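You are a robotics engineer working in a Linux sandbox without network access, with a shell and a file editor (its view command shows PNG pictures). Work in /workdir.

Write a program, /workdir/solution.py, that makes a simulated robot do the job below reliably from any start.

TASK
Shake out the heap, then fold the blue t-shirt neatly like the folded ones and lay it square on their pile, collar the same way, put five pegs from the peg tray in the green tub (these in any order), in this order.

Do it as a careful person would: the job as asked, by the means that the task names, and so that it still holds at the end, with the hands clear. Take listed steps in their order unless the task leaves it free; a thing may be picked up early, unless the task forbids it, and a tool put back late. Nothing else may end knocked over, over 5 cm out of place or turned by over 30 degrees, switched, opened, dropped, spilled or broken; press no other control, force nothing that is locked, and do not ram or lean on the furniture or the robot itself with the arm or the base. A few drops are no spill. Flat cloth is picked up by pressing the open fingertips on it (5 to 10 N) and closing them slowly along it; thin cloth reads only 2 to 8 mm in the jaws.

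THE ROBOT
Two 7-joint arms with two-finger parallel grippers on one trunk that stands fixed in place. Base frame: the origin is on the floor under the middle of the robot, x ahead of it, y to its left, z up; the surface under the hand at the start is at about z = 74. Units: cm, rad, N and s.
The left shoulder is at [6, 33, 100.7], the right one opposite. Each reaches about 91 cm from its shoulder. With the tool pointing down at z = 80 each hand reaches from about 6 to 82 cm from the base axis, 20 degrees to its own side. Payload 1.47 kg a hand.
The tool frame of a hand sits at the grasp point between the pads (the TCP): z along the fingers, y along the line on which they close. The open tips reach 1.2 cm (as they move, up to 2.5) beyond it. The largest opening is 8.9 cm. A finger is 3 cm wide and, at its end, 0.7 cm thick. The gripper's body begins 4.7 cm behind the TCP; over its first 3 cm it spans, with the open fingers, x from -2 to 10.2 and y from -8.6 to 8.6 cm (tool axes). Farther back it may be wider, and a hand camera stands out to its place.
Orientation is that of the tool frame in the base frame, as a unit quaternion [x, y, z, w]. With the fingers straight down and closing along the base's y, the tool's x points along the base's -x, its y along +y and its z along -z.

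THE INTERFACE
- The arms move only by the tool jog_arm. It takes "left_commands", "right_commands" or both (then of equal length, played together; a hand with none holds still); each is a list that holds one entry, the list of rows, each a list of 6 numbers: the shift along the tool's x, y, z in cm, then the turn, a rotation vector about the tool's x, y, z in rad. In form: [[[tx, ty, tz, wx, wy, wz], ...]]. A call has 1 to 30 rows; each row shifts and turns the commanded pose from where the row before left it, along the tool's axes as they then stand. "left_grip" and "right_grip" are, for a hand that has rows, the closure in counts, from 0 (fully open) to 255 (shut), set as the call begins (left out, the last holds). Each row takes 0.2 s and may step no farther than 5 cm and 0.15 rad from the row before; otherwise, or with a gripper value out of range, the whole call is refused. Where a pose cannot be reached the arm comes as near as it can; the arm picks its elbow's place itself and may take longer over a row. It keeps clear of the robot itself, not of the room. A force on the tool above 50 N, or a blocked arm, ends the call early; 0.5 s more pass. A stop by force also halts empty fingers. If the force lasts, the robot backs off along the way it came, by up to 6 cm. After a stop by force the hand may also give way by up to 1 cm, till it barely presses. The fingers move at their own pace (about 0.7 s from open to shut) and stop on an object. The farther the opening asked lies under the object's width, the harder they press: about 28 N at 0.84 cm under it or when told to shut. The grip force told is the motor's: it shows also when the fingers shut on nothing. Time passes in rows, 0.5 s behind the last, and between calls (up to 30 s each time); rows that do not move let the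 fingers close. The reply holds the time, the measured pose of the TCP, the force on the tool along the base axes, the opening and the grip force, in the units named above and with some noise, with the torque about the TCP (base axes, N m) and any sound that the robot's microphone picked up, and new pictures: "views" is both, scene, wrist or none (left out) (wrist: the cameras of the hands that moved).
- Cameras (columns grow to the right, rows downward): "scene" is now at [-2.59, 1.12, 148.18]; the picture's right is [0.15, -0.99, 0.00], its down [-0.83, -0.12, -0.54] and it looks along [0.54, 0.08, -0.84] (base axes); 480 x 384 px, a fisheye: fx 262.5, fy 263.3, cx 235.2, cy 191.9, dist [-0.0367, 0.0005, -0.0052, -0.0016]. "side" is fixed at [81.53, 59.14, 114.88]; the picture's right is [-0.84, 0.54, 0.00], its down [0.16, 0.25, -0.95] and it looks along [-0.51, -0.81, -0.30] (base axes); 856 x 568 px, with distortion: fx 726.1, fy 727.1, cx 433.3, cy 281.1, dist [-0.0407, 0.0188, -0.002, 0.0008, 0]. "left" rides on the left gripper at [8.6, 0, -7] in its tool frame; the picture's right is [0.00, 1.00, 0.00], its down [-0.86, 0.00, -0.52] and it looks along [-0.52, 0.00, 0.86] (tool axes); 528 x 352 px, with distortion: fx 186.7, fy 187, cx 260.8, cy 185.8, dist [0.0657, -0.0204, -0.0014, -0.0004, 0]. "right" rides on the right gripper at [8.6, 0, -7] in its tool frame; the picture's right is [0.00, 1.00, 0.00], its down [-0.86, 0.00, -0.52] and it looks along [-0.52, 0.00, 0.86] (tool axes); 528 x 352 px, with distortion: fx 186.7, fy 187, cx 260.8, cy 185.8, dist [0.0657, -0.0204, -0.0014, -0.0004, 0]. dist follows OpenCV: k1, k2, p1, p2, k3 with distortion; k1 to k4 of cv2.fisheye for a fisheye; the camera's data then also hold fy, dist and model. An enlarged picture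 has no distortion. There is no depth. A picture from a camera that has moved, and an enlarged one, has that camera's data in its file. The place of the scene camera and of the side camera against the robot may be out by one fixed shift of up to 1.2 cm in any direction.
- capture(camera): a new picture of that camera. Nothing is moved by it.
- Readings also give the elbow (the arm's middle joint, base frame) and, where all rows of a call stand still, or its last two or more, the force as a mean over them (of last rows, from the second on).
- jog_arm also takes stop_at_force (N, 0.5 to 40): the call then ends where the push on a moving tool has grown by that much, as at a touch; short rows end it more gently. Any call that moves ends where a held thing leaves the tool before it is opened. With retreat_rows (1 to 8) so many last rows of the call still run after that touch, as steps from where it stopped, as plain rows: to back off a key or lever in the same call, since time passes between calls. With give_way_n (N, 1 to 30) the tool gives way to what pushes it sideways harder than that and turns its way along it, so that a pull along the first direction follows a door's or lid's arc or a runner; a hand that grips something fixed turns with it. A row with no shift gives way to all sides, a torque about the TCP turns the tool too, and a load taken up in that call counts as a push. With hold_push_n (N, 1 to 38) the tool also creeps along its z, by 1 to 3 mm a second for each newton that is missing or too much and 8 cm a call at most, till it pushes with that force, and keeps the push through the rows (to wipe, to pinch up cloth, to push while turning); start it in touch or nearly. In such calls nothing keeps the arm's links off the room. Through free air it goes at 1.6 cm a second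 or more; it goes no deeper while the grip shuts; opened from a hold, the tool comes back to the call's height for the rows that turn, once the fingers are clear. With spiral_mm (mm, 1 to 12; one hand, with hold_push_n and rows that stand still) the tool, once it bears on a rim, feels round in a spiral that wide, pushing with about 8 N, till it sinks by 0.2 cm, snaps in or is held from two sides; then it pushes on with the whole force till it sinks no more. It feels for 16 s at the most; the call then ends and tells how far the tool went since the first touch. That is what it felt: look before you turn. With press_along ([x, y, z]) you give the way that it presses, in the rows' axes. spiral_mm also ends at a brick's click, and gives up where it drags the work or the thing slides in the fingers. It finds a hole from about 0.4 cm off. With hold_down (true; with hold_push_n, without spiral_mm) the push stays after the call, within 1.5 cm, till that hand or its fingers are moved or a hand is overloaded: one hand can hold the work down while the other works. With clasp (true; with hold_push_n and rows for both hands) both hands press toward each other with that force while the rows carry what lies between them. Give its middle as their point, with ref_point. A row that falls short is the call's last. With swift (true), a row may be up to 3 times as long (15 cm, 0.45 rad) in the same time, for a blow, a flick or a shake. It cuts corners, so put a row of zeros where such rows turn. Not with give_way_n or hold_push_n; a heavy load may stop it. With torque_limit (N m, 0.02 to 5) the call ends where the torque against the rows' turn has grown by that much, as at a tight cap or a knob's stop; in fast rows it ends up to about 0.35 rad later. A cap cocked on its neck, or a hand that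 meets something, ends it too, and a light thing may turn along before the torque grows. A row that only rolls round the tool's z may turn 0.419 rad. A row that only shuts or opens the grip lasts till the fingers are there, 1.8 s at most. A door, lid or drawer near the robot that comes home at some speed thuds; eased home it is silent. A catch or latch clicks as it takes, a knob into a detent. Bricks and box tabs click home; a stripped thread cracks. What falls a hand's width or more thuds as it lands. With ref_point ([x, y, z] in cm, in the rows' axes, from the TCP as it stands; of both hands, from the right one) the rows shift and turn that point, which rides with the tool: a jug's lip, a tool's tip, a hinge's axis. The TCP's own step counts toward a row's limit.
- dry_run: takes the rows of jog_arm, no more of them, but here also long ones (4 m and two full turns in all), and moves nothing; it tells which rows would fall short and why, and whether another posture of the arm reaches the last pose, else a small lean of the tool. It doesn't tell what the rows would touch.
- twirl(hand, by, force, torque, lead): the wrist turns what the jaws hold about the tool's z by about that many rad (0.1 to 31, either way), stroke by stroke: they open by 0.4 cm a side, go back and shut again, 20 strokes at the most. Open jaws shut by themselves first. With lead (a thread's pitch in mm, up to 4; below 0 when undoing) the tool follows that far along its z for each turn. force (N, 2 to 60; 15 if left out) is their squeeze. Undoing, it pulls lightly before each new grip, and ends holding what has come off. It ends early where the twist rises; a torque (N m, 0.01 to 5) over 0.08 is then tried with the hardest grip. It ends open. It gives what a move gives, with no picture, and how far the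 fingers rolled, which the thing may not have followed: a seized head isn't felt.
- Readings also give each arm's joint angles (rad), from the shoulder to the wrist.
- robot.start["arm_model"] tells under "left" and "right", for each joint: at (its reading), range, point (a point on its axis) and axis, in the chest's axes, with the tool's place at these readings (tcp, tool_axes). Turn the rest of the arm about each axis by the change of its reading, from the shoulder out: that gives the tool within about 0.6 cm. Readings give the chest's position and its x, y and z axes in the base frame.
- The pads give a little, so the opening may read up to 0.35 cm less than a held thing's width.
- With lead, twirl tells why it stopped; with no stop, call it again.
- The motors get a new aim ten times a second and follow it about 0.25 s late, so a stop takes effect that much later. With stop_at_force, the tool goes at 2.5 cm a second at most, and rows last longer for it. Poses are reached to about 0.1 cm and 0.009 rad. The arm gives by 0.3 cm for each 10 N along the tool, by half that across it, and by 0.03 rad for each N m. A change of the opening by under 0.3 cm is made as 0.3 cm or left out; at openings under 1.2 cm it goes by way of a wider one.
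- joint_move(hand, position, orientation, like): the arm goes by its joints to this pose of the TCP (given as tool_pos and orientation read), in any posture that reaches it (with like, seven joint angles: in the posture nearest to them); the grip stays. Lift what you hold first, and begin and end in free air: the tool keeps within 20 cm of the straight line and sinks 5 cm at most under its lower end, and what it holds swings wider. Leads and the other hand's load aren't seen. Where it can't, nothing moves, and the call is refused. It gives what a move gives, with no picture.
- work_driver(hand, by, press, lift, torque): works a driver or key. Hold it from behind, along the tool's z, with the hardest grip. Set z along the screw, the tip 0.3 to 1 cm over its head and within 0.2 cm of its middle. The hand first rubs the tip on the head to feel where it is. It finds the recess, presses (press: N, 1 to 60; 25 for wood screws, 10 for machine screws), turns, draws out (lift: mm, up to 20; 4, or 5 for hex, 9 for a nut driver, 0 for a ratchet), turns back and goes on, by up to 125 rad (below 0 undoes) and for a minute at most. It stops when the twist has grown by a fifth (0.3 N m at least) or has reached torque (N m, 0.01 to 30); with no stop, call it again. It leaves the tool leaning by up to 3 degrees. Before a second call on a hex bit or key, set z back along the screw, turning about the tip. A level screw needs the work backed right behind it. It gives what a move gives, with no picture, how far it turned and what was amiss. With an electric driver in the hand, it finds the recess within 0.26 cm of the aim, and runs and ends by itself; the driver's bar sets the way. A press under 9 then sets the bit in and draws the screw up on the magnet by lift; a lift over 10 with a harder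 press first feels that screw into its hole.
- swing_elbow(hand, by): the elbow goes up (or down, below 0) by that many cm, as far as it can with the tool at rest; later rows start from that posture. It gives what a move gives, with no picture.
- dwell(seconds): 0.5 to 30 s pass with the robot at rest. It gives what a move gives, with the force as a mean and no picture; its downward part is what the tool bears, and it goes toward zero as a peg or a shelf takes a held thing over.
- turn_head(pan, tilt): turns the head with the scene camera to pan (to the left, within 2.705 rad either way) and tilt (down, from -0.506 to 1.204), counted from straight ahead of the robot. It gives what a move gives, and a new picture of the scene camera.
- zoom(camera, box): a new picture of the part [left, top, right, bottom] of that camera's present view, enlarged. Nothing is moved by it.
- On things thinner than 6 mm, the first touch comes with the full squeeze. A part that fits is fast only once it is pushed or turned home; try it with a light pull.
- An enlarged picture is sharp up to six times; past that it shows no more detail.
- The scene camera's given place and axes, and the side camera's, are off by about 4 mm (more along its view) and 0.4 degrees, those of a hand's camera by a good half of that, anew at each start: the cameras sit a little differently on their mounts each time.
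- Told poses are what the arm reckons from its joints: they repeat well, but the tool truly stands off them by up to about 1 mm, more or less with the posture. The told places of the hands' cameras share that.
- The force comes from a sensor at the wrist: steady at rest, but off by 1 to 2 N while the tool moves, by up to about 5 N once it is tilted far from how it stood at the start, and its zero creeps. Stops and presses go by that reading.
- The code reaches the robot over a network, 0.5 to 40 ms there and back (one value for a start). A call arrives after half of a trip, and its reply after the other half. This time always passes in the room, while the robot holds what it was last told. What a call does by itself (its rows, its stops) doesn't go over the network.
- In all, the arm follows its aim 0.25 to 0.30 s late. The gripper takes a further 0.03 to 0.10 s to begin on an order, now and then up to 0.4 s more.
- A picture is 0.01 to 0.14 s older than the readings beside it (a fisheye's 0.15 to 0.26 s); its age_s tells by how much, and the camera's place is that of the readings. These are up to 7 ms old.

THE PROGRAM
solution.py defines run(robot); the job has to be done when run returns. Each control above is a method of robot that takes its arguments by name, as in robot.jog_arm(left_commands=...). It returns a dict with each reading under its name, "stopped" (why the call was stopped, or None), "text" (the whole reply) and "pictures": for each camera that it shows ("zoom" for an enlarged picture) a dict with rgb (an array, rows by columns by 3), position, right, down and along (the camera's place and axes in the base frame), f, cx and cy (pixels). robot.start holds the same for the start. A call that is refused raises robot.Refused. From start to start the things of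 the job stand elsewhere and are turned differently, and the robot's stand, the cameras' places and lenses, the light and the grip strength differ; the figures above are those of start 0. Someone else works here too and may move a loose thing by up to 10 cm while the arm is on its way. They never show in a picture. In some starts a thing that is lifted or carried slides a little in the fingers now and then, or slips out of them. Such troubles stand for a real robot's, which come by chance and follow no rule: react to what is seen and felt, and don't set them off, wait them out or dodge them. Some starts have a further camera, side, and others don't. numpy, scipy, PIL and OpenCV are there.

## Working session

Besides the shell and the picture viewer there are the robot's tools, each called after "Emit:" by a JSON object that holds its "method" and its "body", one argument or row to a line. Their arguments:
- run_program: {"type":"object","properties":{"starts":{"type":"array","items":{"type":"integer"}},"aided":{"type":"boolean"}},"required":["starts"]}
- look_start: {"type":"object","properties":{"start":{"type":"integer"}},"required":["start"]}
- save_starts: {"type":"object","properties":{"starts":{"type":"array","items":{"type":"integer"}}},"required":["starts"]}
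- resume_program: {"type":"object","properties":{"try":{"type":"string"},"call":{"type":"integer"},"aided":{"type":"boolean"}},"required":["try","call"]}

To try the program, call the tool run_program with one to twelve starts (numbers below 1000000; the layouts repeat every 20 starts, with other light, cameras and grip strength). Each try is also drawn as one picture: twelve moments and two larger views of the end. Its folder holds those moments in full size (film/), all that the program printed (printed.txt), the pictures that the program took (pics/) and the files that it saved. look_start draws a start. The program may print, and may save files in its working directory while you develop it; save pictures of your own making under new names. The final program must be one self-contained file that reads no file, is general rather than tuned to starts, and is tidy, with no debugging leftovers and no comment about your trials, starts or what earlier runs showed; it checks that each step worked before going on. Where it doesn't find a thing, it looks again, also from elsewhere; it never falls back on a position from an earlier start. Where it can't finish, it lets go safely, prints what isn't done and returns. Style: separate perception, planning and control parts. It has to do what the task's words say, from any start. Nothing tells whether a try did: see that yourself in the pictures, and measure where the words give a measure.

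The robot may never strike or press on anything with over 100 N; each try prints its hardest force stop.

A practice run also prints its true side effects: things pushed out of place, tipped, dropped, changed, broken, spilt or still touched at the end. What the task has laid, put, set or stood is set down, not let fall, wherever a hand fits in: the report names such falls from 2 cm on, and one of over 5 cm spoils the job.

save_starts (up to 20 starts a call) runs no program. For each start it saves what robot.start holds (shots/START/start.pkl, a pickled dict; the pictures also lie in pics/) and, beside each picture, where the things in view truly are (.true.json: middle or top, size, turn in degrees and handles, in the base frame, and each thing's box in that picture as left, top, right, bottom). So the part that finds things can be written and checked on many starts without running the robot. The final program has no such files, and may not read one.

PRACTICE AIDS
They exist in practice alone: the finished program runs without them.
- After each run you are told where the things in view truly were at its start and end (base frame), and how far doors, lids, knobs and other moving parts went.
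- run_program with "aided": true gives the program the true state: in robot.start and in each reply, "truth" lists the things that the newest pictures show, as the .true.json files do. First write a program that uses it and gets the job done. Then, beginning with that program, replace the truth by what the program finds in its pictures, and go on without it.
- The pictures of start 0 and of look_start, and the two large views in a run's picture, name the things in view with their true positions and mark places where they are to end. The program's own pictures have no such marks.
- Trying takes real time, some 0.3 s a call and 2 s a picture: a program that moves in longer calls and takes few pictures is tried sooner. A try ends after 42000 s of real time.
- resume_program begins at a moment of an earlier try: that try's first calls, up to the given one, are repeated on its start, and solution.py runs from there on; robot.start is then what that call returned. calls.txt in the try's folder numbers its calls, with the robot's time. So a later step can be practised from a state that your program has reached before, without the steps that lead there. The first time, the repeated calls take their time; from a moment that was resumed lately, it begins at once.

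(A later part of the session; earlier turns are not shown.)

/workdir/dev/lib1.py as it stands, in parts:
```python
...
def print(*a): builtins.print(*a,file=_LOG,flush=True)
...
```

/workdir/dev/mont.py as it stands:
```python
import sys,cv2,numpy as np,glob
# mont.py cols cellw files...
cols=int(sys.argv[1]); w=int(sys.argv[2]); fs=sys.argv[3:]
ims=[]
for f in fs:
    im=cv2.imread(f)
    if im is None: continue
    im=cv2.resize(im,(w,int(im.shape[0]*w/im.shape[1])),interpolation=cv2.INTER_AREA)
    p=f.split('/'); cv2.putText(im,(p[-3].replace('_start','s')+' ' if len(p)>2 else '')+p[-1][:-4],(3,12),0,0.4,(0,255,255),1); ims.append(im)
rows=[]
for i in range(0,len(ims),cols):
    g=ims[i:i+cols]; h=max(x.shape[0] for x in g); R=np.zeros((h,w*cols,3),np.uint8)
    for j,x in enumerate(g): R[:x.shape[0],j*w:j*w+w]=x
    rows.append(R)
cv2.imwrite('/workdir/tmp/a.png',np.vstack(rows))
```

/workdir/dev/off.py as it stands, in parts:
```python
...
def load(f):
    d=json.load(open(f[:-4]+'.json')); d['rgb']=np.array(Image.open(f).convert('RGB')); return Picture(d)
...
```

View /workdir/tmp/a.png

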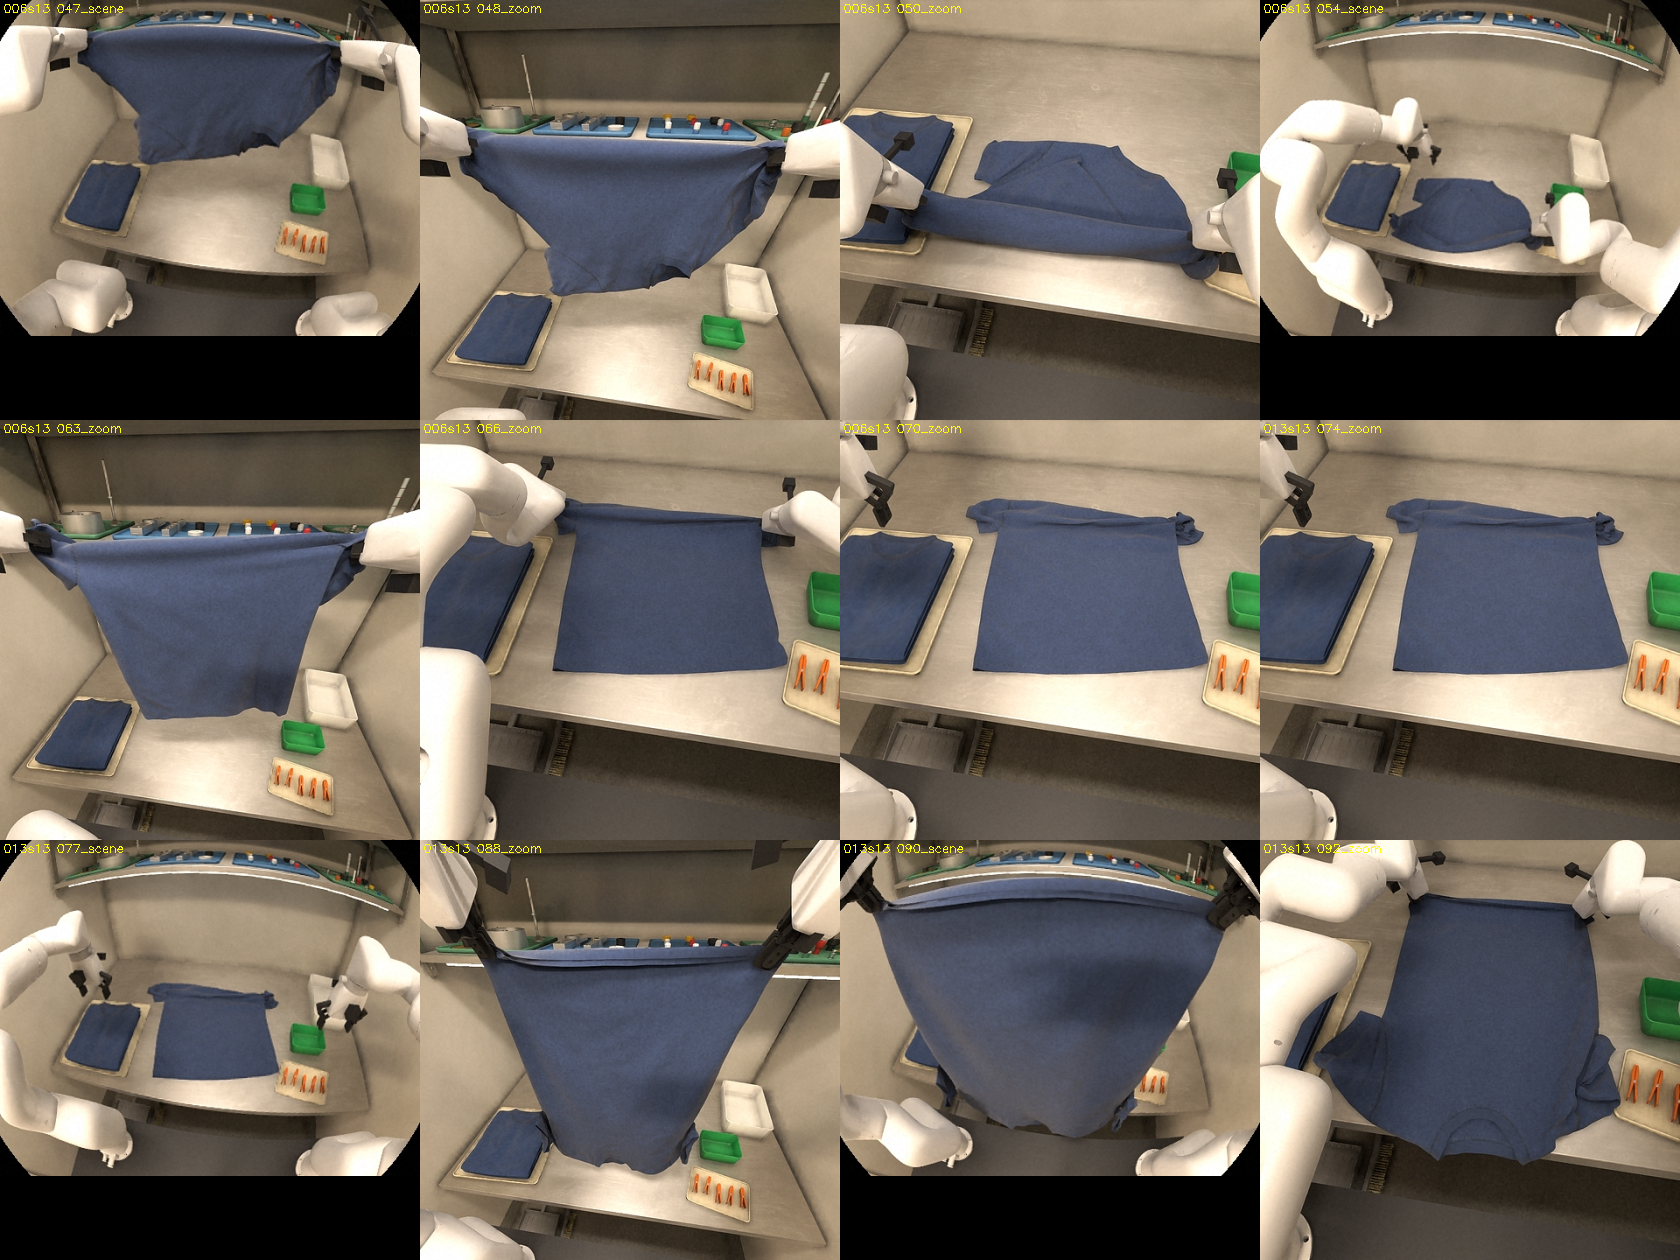

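```bash
cd /workdir
python3 - <<'EOF'
import json,glob,numpy as np
np.set_printoptions(precision=1,suppress=True,linewidth=200)
for s in range(20):
    T={}
    for f in glob.glob(f'shots/{s}/pics/000_*.true.json'):
        for t in json.load(open(f))['things']:
            T.setdefault(t['name'],{})[tuple(t.get('centre',t.get('top',[0])))]=t
    def ext(n):
        if n not in T: return None
        t=list(T[n].values())[0]; a=np.radians(t['yaw']); c=np.array(t['centre'][:2]); w,l=t['size'][:2]
        P=np.array([c+i*w/2*np.array([np.cos(a),np.sin(a)])+j*l/2*np.array([-np.sin(a),np.cos(a)]) for i in(-1,1) for j in(-1,1)])
        return np.r_[P[:,0].min(),P[:,0].max(),P[:,1].min(),P[:,1].max()].round(0).astype(int).tolist(),t['yaw']
    lt=ext('linen tray'); pt=ext('peg tray'); tb=ext('green tub'); h=list(T['blue t-shirt'].values())[0]['centre']
    print(s,'linen',lt,'pegtray',pt,'tub',tb,'basket',ext('laundry basket'),'heap',h[:2],'gap',lt[0][2]-pt[0][3],lt[0][2]-tb[0][3],[n for n in T if n not in('linen tray','peg tray','green tub','laundry basket','blue t-shirt','peg','folded t-shirt','tub')])
    if s<2: print({n:[ (t.get('size')) for t in T[n].values()][:1] for n in T})
EOF
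fs=""; for s in $(seq 0 19); do fs="$fs shots/$s/pics/000_scene.png"; done; python3 dev/mont.py 5 380 $fs
```

```text
Traceback (most recent call last):
  File "<stdin>", line 14, in <module>
TypeError: 'NoneType' object is not subscriptable
```

View /workdir/tmp/a.png

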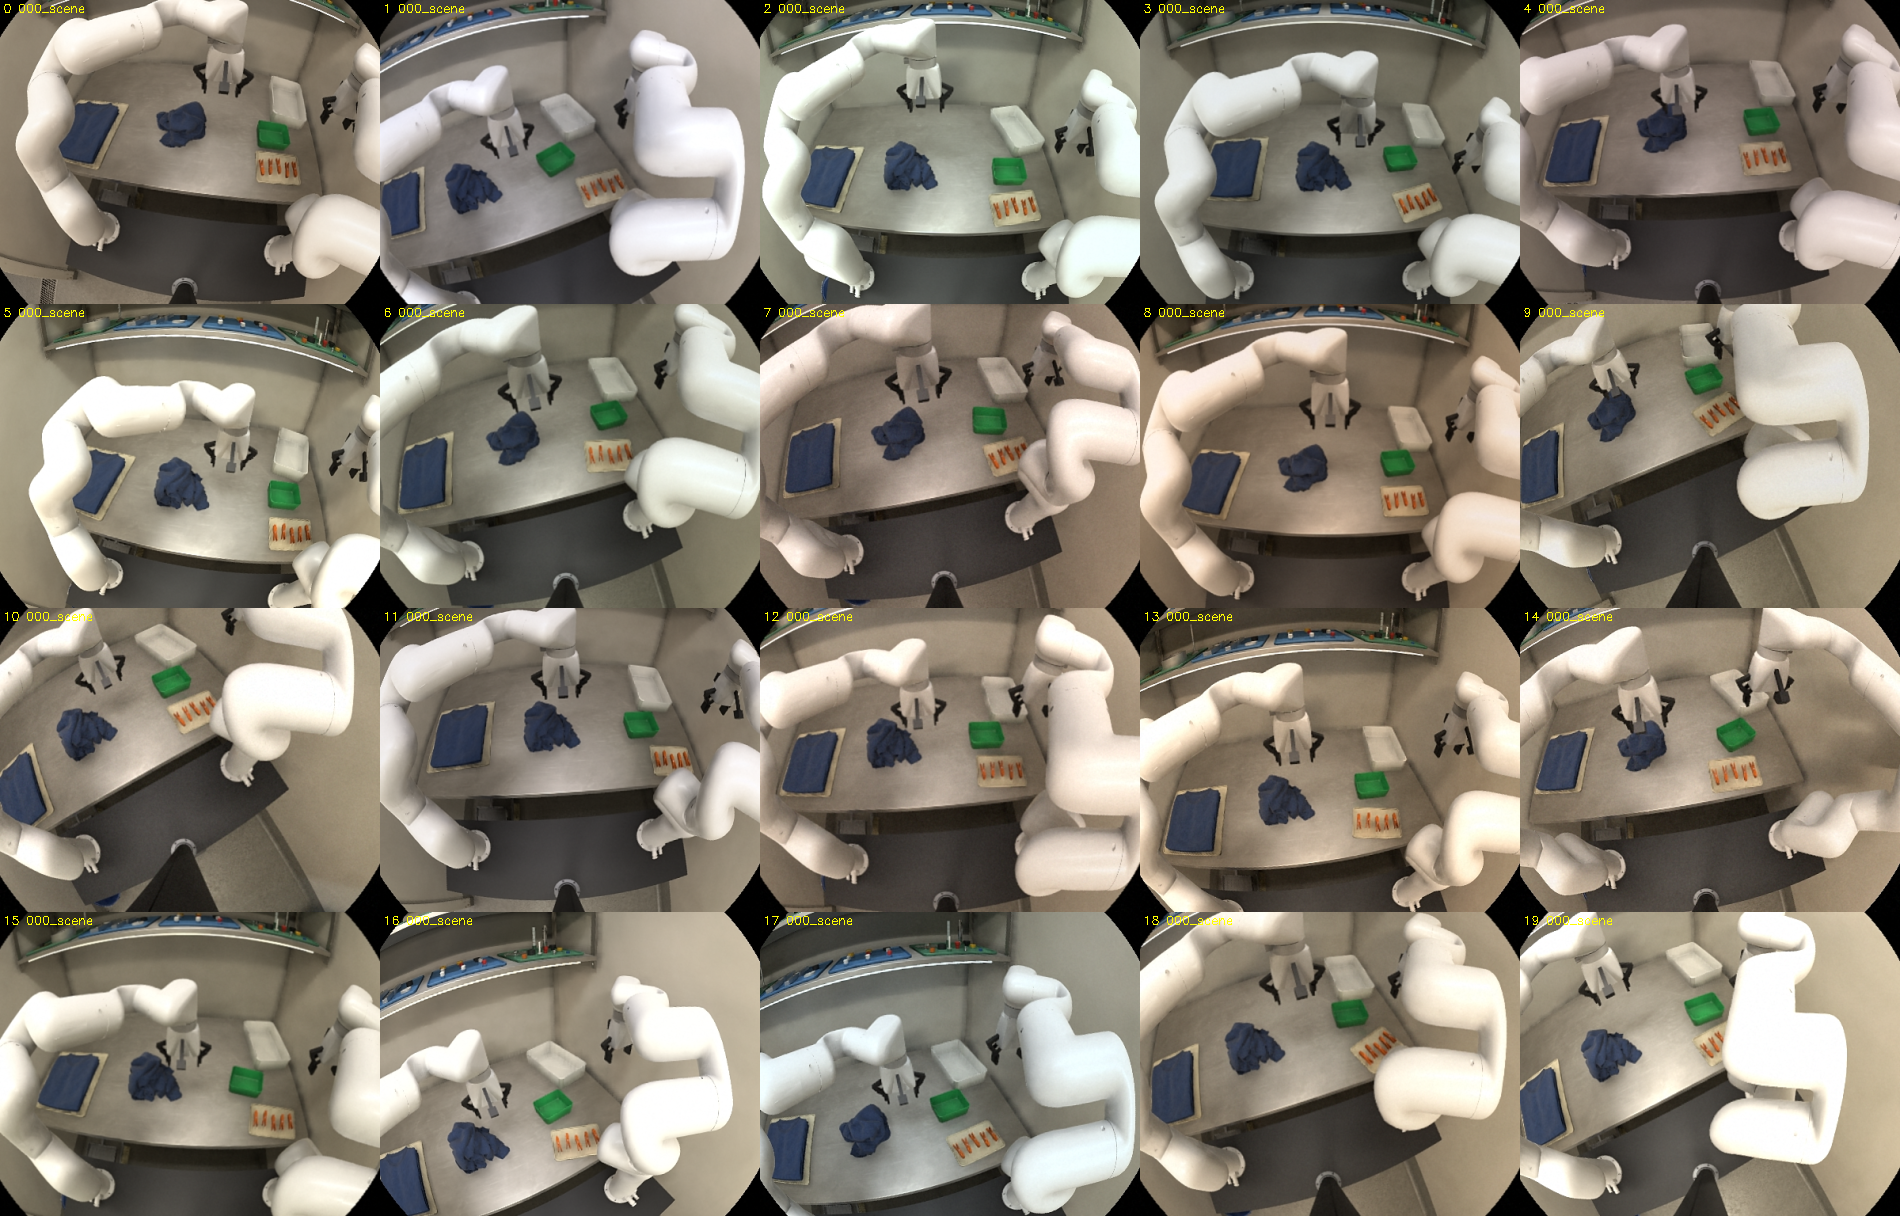

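```bash
cd /workdir; ls; ls dev dev/src runs; cat dev/mk.sh
```

```text
__pycache__
dev
pics
runs
shots
solution.py
start0
tmp
dev:
base0.py
cam.py
camc.py
e10.py
e11.py
e12.py
e13.py
e15.py
e16.py
e17.py
e18.py
e19.py
e2.py
e2lib.py
e3.py
e4.py
e5.py
e6.py
e7.py
e8.py
e9.py
elib.py
elib2.py
kin.py
lib1.py
mk.sh
mont.py
off.py
outl.py
src
top.py

dev/src:
a_head.py
b_cam.py
d_ctl.py

runs:
002_start1
003_start0
004_start0
005_start0
005_start13
005_start17
005_start5
006_start13
007_start13
008_start13
009_start13
010_start1
010_start11
010_start14
010_start16
010_start18
010_start3
010_start6
010_start7
011_start13
012_start13
013_start13
014_start13
015_start13
016_start13
017_start13
018_start13
019_start13
020_start13
021_start13
022_start13
023_start13
024_start13
025_start13
026_start13
027_start13
#!/bin/bash
cd /workdir; cat "$@" > solution.py; python3 -m py_compile solution.py && echo built; date
```

```bash
cd /workdir; cat dev/src/a_head.py dev/src/b_cam.py dev/src/d_ctl.py
```

```text
import cv2
import numpy as np
from scipy.ndimage import gaussian_filter1d
from scipy.spatial.transform import Rotation
import time, json, builtins  #DEV
np.set_printoptions(precision=1, suppress=True, linewidth=170)  #DEV
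_LOG = open('log.txt', 'w'); _T0 = time.time()  #DEV
def log(*a): builtins.print(*[round(float(x), 2) if isinstance(x, (float, np.floating)) else x for x in a], file=_LOG, flush=True)  #DEV

TABLE = 74.0
SIDE = {"left": 1, "right": -1}
OTHER = {"left": "right", "right": "left"}


# ---------------------------------------------------------------- geometry

def vec(*values):
    return np.array(values, float)


def norm(v):
    return float(np.linalg.norm(v))


def unit(v):
    return v / max(norm(v), 1e-9)


def heading(angle):
    return vec(np.cos(angle), np.sin(angle))


def bearing(v):
    return float(np.arctan2(v[1], v[0]))


def leftward(v):
    return vec(-v[1], v[0])


def wrap(angle, period=2 * np.pi):
    return (angle + period / 2) % period - period / 2


def turn(rotvec):
    return Rotation.from_rotvec(rotvec).as_matrix()


def rotvec(matrix):
    return Rotation.from_matrix(matrix).as_rotvec()


def resample(points, step, closed=True):
    """Points at equal distances along a polyline."""
    if closed:
        points = np.vstack([points, points[:1]])
    run_length = np.r_[0, np.cumsum(np.linalg.norm(np.diff(points, axis=0), axis=1))]
    at = np.arange(0, run_length[-1], step)
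    return np.column_stack([np.interp(at, run_length, column) for column in points.T])


# -------------------------------------------------------------- perception

class Picture:
    """A picture together with the geometry of the camera that took it."""

    def __init__(self, data):
        self.rgb = data["rgb"]
        self.place = np.array(data["position"], float)
        self.axes = np.array([data["right"], data["down"], data["along"]], float)
        self.focal = vec(data["f"], data.get("fy", data["f"]))
        self.centre = vec(data["cx"], data["cy"])
        self.dist = np.array(data.get("dist", [0] * 5), float)
        self.fisheye = data.get("model") == "fisheye"

    def project(self, points):
        c = (np.asarray(points, float) - self.place) @ self.axes.T
        k = self.dist
        if self.fisheye:
            r = np.hypot(c[..., 0], c[..., 1]) + 1e-9
            angle = np.arctan2(r, c[..., 2])
            gain = angle * np.polyval([k[3], k[2], k[1], k[0], 1], angle ** 2) / r
            x, y = c[..., 0] * gain, c[..., 1] * gain
        else:
            depth = np.maximum(c[..., 2], 1e-3)
            x, y = c[..., 0] / depth, c[..., 1] / depth
            r2 = np.minimum(x * x + y * y, 3.5)
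            gain = np.polyval([k[4], k[1], k[0], 1], r2)
            x, y = (x * gain + 2 * k[2] * x * y + k[3] * (r2 + 2 * x * x),
                    y * gain + 2 * k[3] * x * y + k[2] * (r2 + 2 * y * y))
        return np.stack([x, y], -1) * self.focal + self.centre

    def rays(self, pixels):
        flat = ((np.asarray(pixels, float) - self.centre) / self.focal).reshape(-1, 1, 2)
        undistort = cv2.fisheye.undistortPoints if self.fisheye else cv2.undistortPoints
        xy = undistort(flat, np.eye(3), self.dist[:4] if self.fisheye else self.dist).reshape(-1, 2)
        return np.column_stack([xy, np.ones(len(xy))]) @ self.axes

    def on_plane(self, pixels, axis, value):
        """Where the rays through these pixels meet the plane on which one coordinate has this value."""
        rays = self.rays(pixels)
        return self.place + rays * ((value - self.place[axis]) / rays[:, axis])[:, None]

    def hidden(self, points, rods):
        """Which of these points lie behind one of the rods."""
        rays = points - self.place
        rays /= np.linalg.norm(rays, axis=1, keepdims=True)
        behind = np.zeros(len(points), bool)
        for start, end, radius in rods:
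            for ball in np.linspace(start, end, 12) - self.place:
                behind |= np.linalg.norm(np.cross(rays, ball), axis=1) < radius
        return behind

    def sample(self, points):
        """The colours seen at a grid of points, black where they are out of view."""
        uv = self.project(points).astype(np.float32)
        return cv2.remap(self.rgb, uv[..., 0], uv[..., 1], cv2.INTER_LINEAR)


class Plan:
    """A picture redrawn as seen from straight above, for things at one height."""

    def __init__(self, picture, z, box, cell=0.2):
        self.x0, x1, self.y0, y1 = box
        self.cell = cell
        self.x, self.y = np.meshgrid(np.arange(self.x0, x1, cell), np.arange(self.y0, y1, cell), indexing="ij")
        self.rgb = picture.sample(np.stack([self.x, self.y, np.full_like(self.x, z)], -1))

    def points(self, mask):
        return np.column_stack([self.x[mask], self.y[mask]])

    def outline(self, mask, step=0.5):
        """The outer edge of a patch, anticlockwise."""
        contours = cv2.findContours(mask.astype(np.uint8), cv2.RETR_EXTERNAL, cv2.CHAIN_APPROX_NONE)[0]
        edge = max(contours, key=len)[:, 0, ::-1] * self.cell + [self.x0, self.y0]
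        if cv2.contourArea(edge.astype(np.float32), oriented=True) < 0:
            edge = edge[::-1]
        return resample(gaussian_filter1d(edge, 1.5, axis=0, mode="wrap"), step)


def tint(rgb, channel, against, blur=0.8):
    """How much one colour channel outweighs another, whatever the brightness and the picture's colour cast."""
    smooth = cv2.GaussianBlur(rgb.astype(np.float32), (0, 0), blur)
    ratio = np.log((smooth[..., channel] + 8) / (smooth[..., against] + 8))
    lit = (smooth.max(2) > 40) & (smooth.max(2) < 245)
    if lit.sum() < 50:
        return np.zeros_like(ratio)
    bright = lit & (smooth.mean(2) >= np.percentile(smooth.mean(2)[lit], 85))
    return np.where(smooth.max(2) > 12, ratio - np.median(ratio[bright]), 0)


def blue_mask(rgb):
    return (tint(rgb, 2, 0) > 0.25) & (tint(rgb, 2, 1) > 0.1) & (rgb[..., 0] < 200)


def patches(mask, least=1):
    """The connected parts of a mask that have so many pixels, the largest first."""
    count, labels, stats, _ = cv2.connectedComponentsWithStats(mask.astype(np.uint8))
    order = 1 + np.argsort(-stats[1:count, cv2.CC_STAT_AREA])
    return [labels == i for i in order if stats[i, cv2.CC_STAT_AREA] >= least]


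# ----------------------------------------------------------------- control

TIP = 2.5          # how far the nearly shut fingertips reach beyond the TCP
STRETCH = 63.0     # the longest distance from shoulder to wrist that is used
SHELF = (57, 124)  # the hand's axis stays in front of this x or under this z
DOWN = np.diag([1.0, -1.0, -1.0])
SHOULDER = {hand: vec(6, 33 * side, 100.7) for hand, side in SIDE.items()}


class Trouble(Exception):
    """A step that could not be done."""


def lean_needed(hand, tip):
    """The least lean away from the shoulder with which the fingertips reach a point, and what is then left over.

    The hand also leans to keep its wrist from under the shelves' front edge.
    """
    offset = tip - SHOULDER[hand]
    lean = np.linspace(0, 2.2, 221)
    out = norm(offset[:2]) - (24.7 + TIP) * np.sin(lean) - 7.6 * np.cos(lean)
    up = offset[2] + (24.7 + TIP) * np.cos(lean) - 7.6 * np.sin(lean)
    spare = STRETCH - np.hypot(out, up)
    back = np.linspace(0, 30, 31)[:, None]
    x = tip[0] - back * np.sin(lean) * unit(offset[:2])[0]
    z = tip[2] + back * np.cos(lean)
    free = np.maximum(SHELF[0] - x, SHELF[1] - z).min(0)
    both = np.minimum(spare, free)
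    best = np.argmax(both >= 0) if both.max() >= 0 else np.argmax(both)
    return lean[best], both.max()


def tool_pose(hand, aim):
    """The TCP's pose for an aim: fingertips' x, y, z, bearing of the hand camera, least lean, sideways tilt."""
    tip, (yaw, lean, tilt) = aim[:3], aim[3:]
    outward = unit((tip - SHOULDER[hand])[:2])
    upright = turn([0, 0, yaw]) @ turn([tilt, 0, 0]) @ DOWN
    needed = lean_needed(hand, tip)[0]
    if needed > 0:
        lean = max(lean, needed - min(np.arcsin(upright[:2, 2] @ outward), 0))
    axes = turn(lean * vec(outward[1], -outward[0], 0)) @ upright
    return tip - TIP * axes[:, 2], axes


def aim(xy, z, yaw=0.0, lean=0.0, tilt=0.0):
    return vec(xy[0], xy[1], z, yaw, lean, tilt)


PARK = {"left": aim((42, 48), 102), "right": aim((42, -32), 102)}


def closure(opening):
    return int(np.interp(opening, [0, 4.0, 4.75, 5.4, 8.87], [245, 140, 120, 100, 0])) if opening else 255


def solve_arm(model, chest, position, axes, roll):
    """Joint angles for a pose of the TCP, near the posture with the elbow up and the wrist unwound."""
    angles = vec(0, -0.2, 0, 1.8, 0, 1.5, roll)
    for _ in range(60):
        spin, shift, joints = np.eye(3), np.array(chest, float), []
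        for point, axis, change in zip(np.array(model["point"]), np.array(model["axis"]), angles - model["at"]):
            joints.append((spin @ point + shift, spin @ axis))
            own = turn(unit(axis) * change)
            shift, spin = shift + spin @ (point - own @ point), spin @ own
        tcp = spin @ model["tcp"] + shift
        error = np.r_[(position - tcp) / 30, rotvec(axes @ (spin @ np.transpose(model["tool_axes"])).T)]
        jacobian = np.array([np.r_[np.cross(axis, tcp - point) / 30, axis] for point, axis in joints]).T
        step = jacobian.T @ np.linalg.solve(jacobian @ jacobian.T + 0.003 * np.eye(6), error)
        angles = np.clip(angles + step * min(1, 0.3 / (np.abs(step).max() + 1e-9)), *np.transpose(model["range"]))
    return angles


class Arms:
    """Moves the hands by aims for their fingertips, and takes pictures."""

    def __init__(self, robot):
        self.robot = robot
        self.state = robot.start
        self.aims = {}
        self.view = None
        self.calls = 0; self.reply = robot.start  #DEV

    def call(self, name, **arguments):
        reply = getattr(self.robot, name)(**arguments)
        self.calls += 1; self.reply = reply  #DEV
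        if reply.get('stopped') and 'stop_at_force' not in arguments: log('   STOPPED', name, reply['stopped'])  #DEV
        if "left_tool_pos" in reply:
            self.state = reply
        return reply

    def note(self, tag):  #DEV
        r = self.state  #DEV
        log(f"[{self.calls} {r['clock']}s {time.time() - _T0:.0f}] {tag} L", self.tip('left'), r['left_opening'], vec(*r['left_force']), 'R', self.tip('right'), r['right_opening'], vec(*r['right_force']), 'j1j3', vec(*r['left_joint angles'])[[0, 2]], vec(*r['right_joint angles'])[[0, 2]])  #DEV
        t = self.truth()  #DEV
        if t: log('      hem', t['own_corners'][:2], 'slv', t['own_corners'][2:], 'neck', t['neck'], 'open', t['lies_open'], 'top', t['top_z'])  #DEV
    def truth(self, name='blue t-shirt'):  #DEV
        return next((t for t in self.reply.get('truth', []) if t['name'] == name), None)  #DEV
    def pose(self, hand):
        return vec(*self.state[hand + "_tool_pos"]), Rotation.from_quat(self.state[hand + "_orientation"]).as_matrix()

    def tip(self, hand):
        position, axes = self.pose(hand)
        return position + TIP * axes[:, 2]

    def opening(self, hand):
        return self.state[hand + "_opening"]

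    def force(self, hand):
        return vec(*self.state[hand + "_force"])

    def links(self):
        """Both arms as thick rods: their ends and their radius."""
        rods = []
        for hand in SIDE:
            position, axes = self.pose(hand)
            elbow, flange = vec(*self.state[hand + "_elbow"]), position - 24.7 * axes[:, 2]
            wrist = flange - 7.6 * unit(np.cross(axes[:, 2], np.cross(flange - elbow, axes[:, 2])))
            rods += [(SHOULDER[hand], elbow, 8), (elbow, wrist, 8), (flange, position - 8 * axes[:, 2], 6),
                     (position - 8 * axes[:, 2], position + TIP * axes[:, 2], 3.5),
                     (position - 7 * axes[:, 2], position + axes @ vec(9, 0, -7), 3.5)]
        return rods

    def shifted(self, hand, x=0.0, y=0.0, z=0.0):
        return self.aims[hand] + vec(x, y, z, 0, 0, 0)

    def take_posture(self, hand, target):
        position, axes = tool_pose(hand, target)
        like = solve_arm(self.robot.start["arm_model"][hand], self.state["chest position"], position, axes, -target[3])
        self.call("joint_move", hand=hand, position=position.tolist(), like=like.tolist(),
                  orientation=Rotation.from_matrix(axes).as_quat().tolist())
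        self.aims[hand] = target

    def park(self, hands=SIDE):
        """Lifts the empty hands and puts them aside, out of the head's view of the table."""
        low = {hand: self.shifted(hand, z=88 - self.aims[hand][2]) for hand in hands if self.aims[hand][2] < 87}
        if low:
            self.move(low)
        for hand in sorted(hands, key=lambda hand: -SIDE[hand] * self.aims[hand][1]):
            self.take_posture(hand, PARK[hand])

    def _path(self, waypoints, hands, step, twist):
        """Poses for all moving hands, row by row, and the aims that belong to them."""
        now = {hand: np.r_[self.tip(hand), self.aims[hand][3:]] for hand in hands}
        slack = {hand: rotvec(self.pose(hand)[1] @ tool_pose(hand, now[hand])[1].T) for hand in hands}
        rows = [{hand: self.pose(hand) + (now[hand],) for hand in hands}]
        for leg, waypoint in enumerate(waypoints):
            goal = {hand: waypoint.get(hand, now[hand]) for hand in hands}

            def between(part):
                poses = {}
                for hand in hands:
                    target = now[hand] + (goal[hand] - now[hand]) * part
                    axes = turn(slack[hand] * (1 - part)) @ tool_pose(hand, target)[1]
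                    poses[hand] = target[:3] - TIP * axes[:, 2], axes, target
                return poses

            longest = max(norm((goal[hand] - now[hand])[:3]) for hand in hands)
            count = max(1, int(np.ceil(longest / waypoint.get("step", step))))
            for i in range(count):
                end = between((i + 1) / count)
                start = rows[-1]
                parts = max(max(norm(rotvec(start[hand][1].T @ end[hand][1])) / twist,
                                norm(end[hand][0] - start[hand][0]) / (twist * 35)) for hand in hands)
                parts = max(1, int(np.ceil(parts)))
                for k in range(1, parts + 1):
                    rows.append({hand: (start[hand][0] + (end[hand][0] - start[hand][0]) * k / parts,
                                        start[hand][1] @ turn(rotvec(start[hand][1].T @ end[hand][1]) * k / parts),
                                        end[hand][2]) for hand in hands})
                    rows[-1]["leg"] = leg
            now, slack = goal, {hand: np.zeros(3) for hand in hands}
        return rows[1:]

    def move(self, *waypoints, step=4.5, jaws=None, **options):
        """Goes through the waypoints, each a dict of aims by hand. A hand that falls short draws back and goes on."""
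        hands = [hand for hand in SIDE if any(hand in waypoint for waypoint in waypoints)]
        for hand, opening in (jaws or {}).items():
            options[hand + "_grip"] = closure(opening)
        for _ in range(4):
            rows = self._path(waypoints, hands, step, 0.4 if options.get("swift") else 0.135)
            row = self._play(rows, hands, options)
            if row is None:
                return True
            if self.state["stopped"]:
                if "stop_at_force" in options:
                    return False
                raise Trouble("a hand was stopped on its way: " + self.state["stopped"])
            waypoints = waypoints[row["leg"]:]
            self.call("jog_arm", **{hand + "_commands": [[[0, 0, -0.7, 0, 0, 0]] * 2] for hand in hands})
        raise Trouble("a place was out of reach")

    def _play(self, rows, hands, options):
        """Sends the rows. If they end early, gives the one at which that happened."""
        for first in range(0, len(rows), 30):
            batch, arguments = rows[first:first + 30], dict(options)
            for hand in hands:
                poses = [self.pose(hand)] + [row[hand][:2] for row in batch]
                arguments[hand + "_commands"] = [[np.r_[axes.T @ (there - here), rotvec(axes.T @ next_axes)].tolist()
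                                                  for (here, axes), (there, next_axes) in zip(poses, poses[1:])]]
            stopped = self.call("jog_arm", **arguments)["stopped"]
            off = [max(norm(self.pose(hand)[0] - row[hand][0]) for hand in hands) for row in batch]
            ended = bool(stopped) or off[-1] > 1.5
            row = batch[np.argmin(off)] if ended else batch[-1]
            self.aims.update({hand: row[hand][2] for hand in hands})
            if ended:
                if not stopped: log('   SHORT', [(hand, batch[-1][hand][2], self.tip(hand), self.state[hand + '_joint angles']) for hand in hands], [l for l in self.state['text'].split('\n') if 'row' in l])  #DEV
                return row
        return None

    def still(self, hands, rows=1, jaws=None, **options):
        """Rows without motion, to work the jaws or to press."""
        for hand in hands:
            options[hand + "_commands"] = [[[0] * 6] * rows]
            if jaws is not None:
                options[hand + "_grip"] = closure(jaws)
        return self.call("jog_arm", **options)

    def look(self, pan=0.15, tilt=0.8):
        self.view = Picture(self.call("turn_head", pan=pan, tilt=tilt)["pictures"]["scene"])
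        return self.view

    def capture(self, camera):
        return Picture(self.call("capture", camera=camera)["pictures"][camera])

    def zoom(self, points, camera="scene", view=None):
        """An enlarged picture that holds these points."""
        view = view or self.view
        pixels = view.project(points)
        size = view.rgb.shape[1::-1]
        box = np.r_[np.clip(pixels.min(0), 0, size), np.clip(pixels.max(0), 0, size)]
        return Picture(self.call("zoom", camera=camera, box=[int(side) for side in box])["pictures"]["zoom"])

    def pinch(self, targets, opening=4.7, push=7):
        """Presses the fingertips on the cloth at these aims and shuts them along it."""
        for hand, target in targets.items():
            self.take_posture(hand, target + vec(0, 0, 15, 0, 0, 0))
        near = {hand: target + vec(0, 0, 0.4 + 1.6 * np.sin(lean_needed(hand, target[:3])[0]), 0, 0, 0)
                for hand, target in targets.items()}
        self.move(near, jaws=dict.fromkeys(targets, opening))
        down = unit(-sum(self.pose(hand)[1][2] for hand in targets)).tolist()
        self.still(targets, 4, hold_push_n=push, press_along=down)
        self.note('pressed')  #DEV
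        self.still(targets, 6, jaws=0, hold_push_n=push, press_along=down)
        self.note('shut')  #DEV
```

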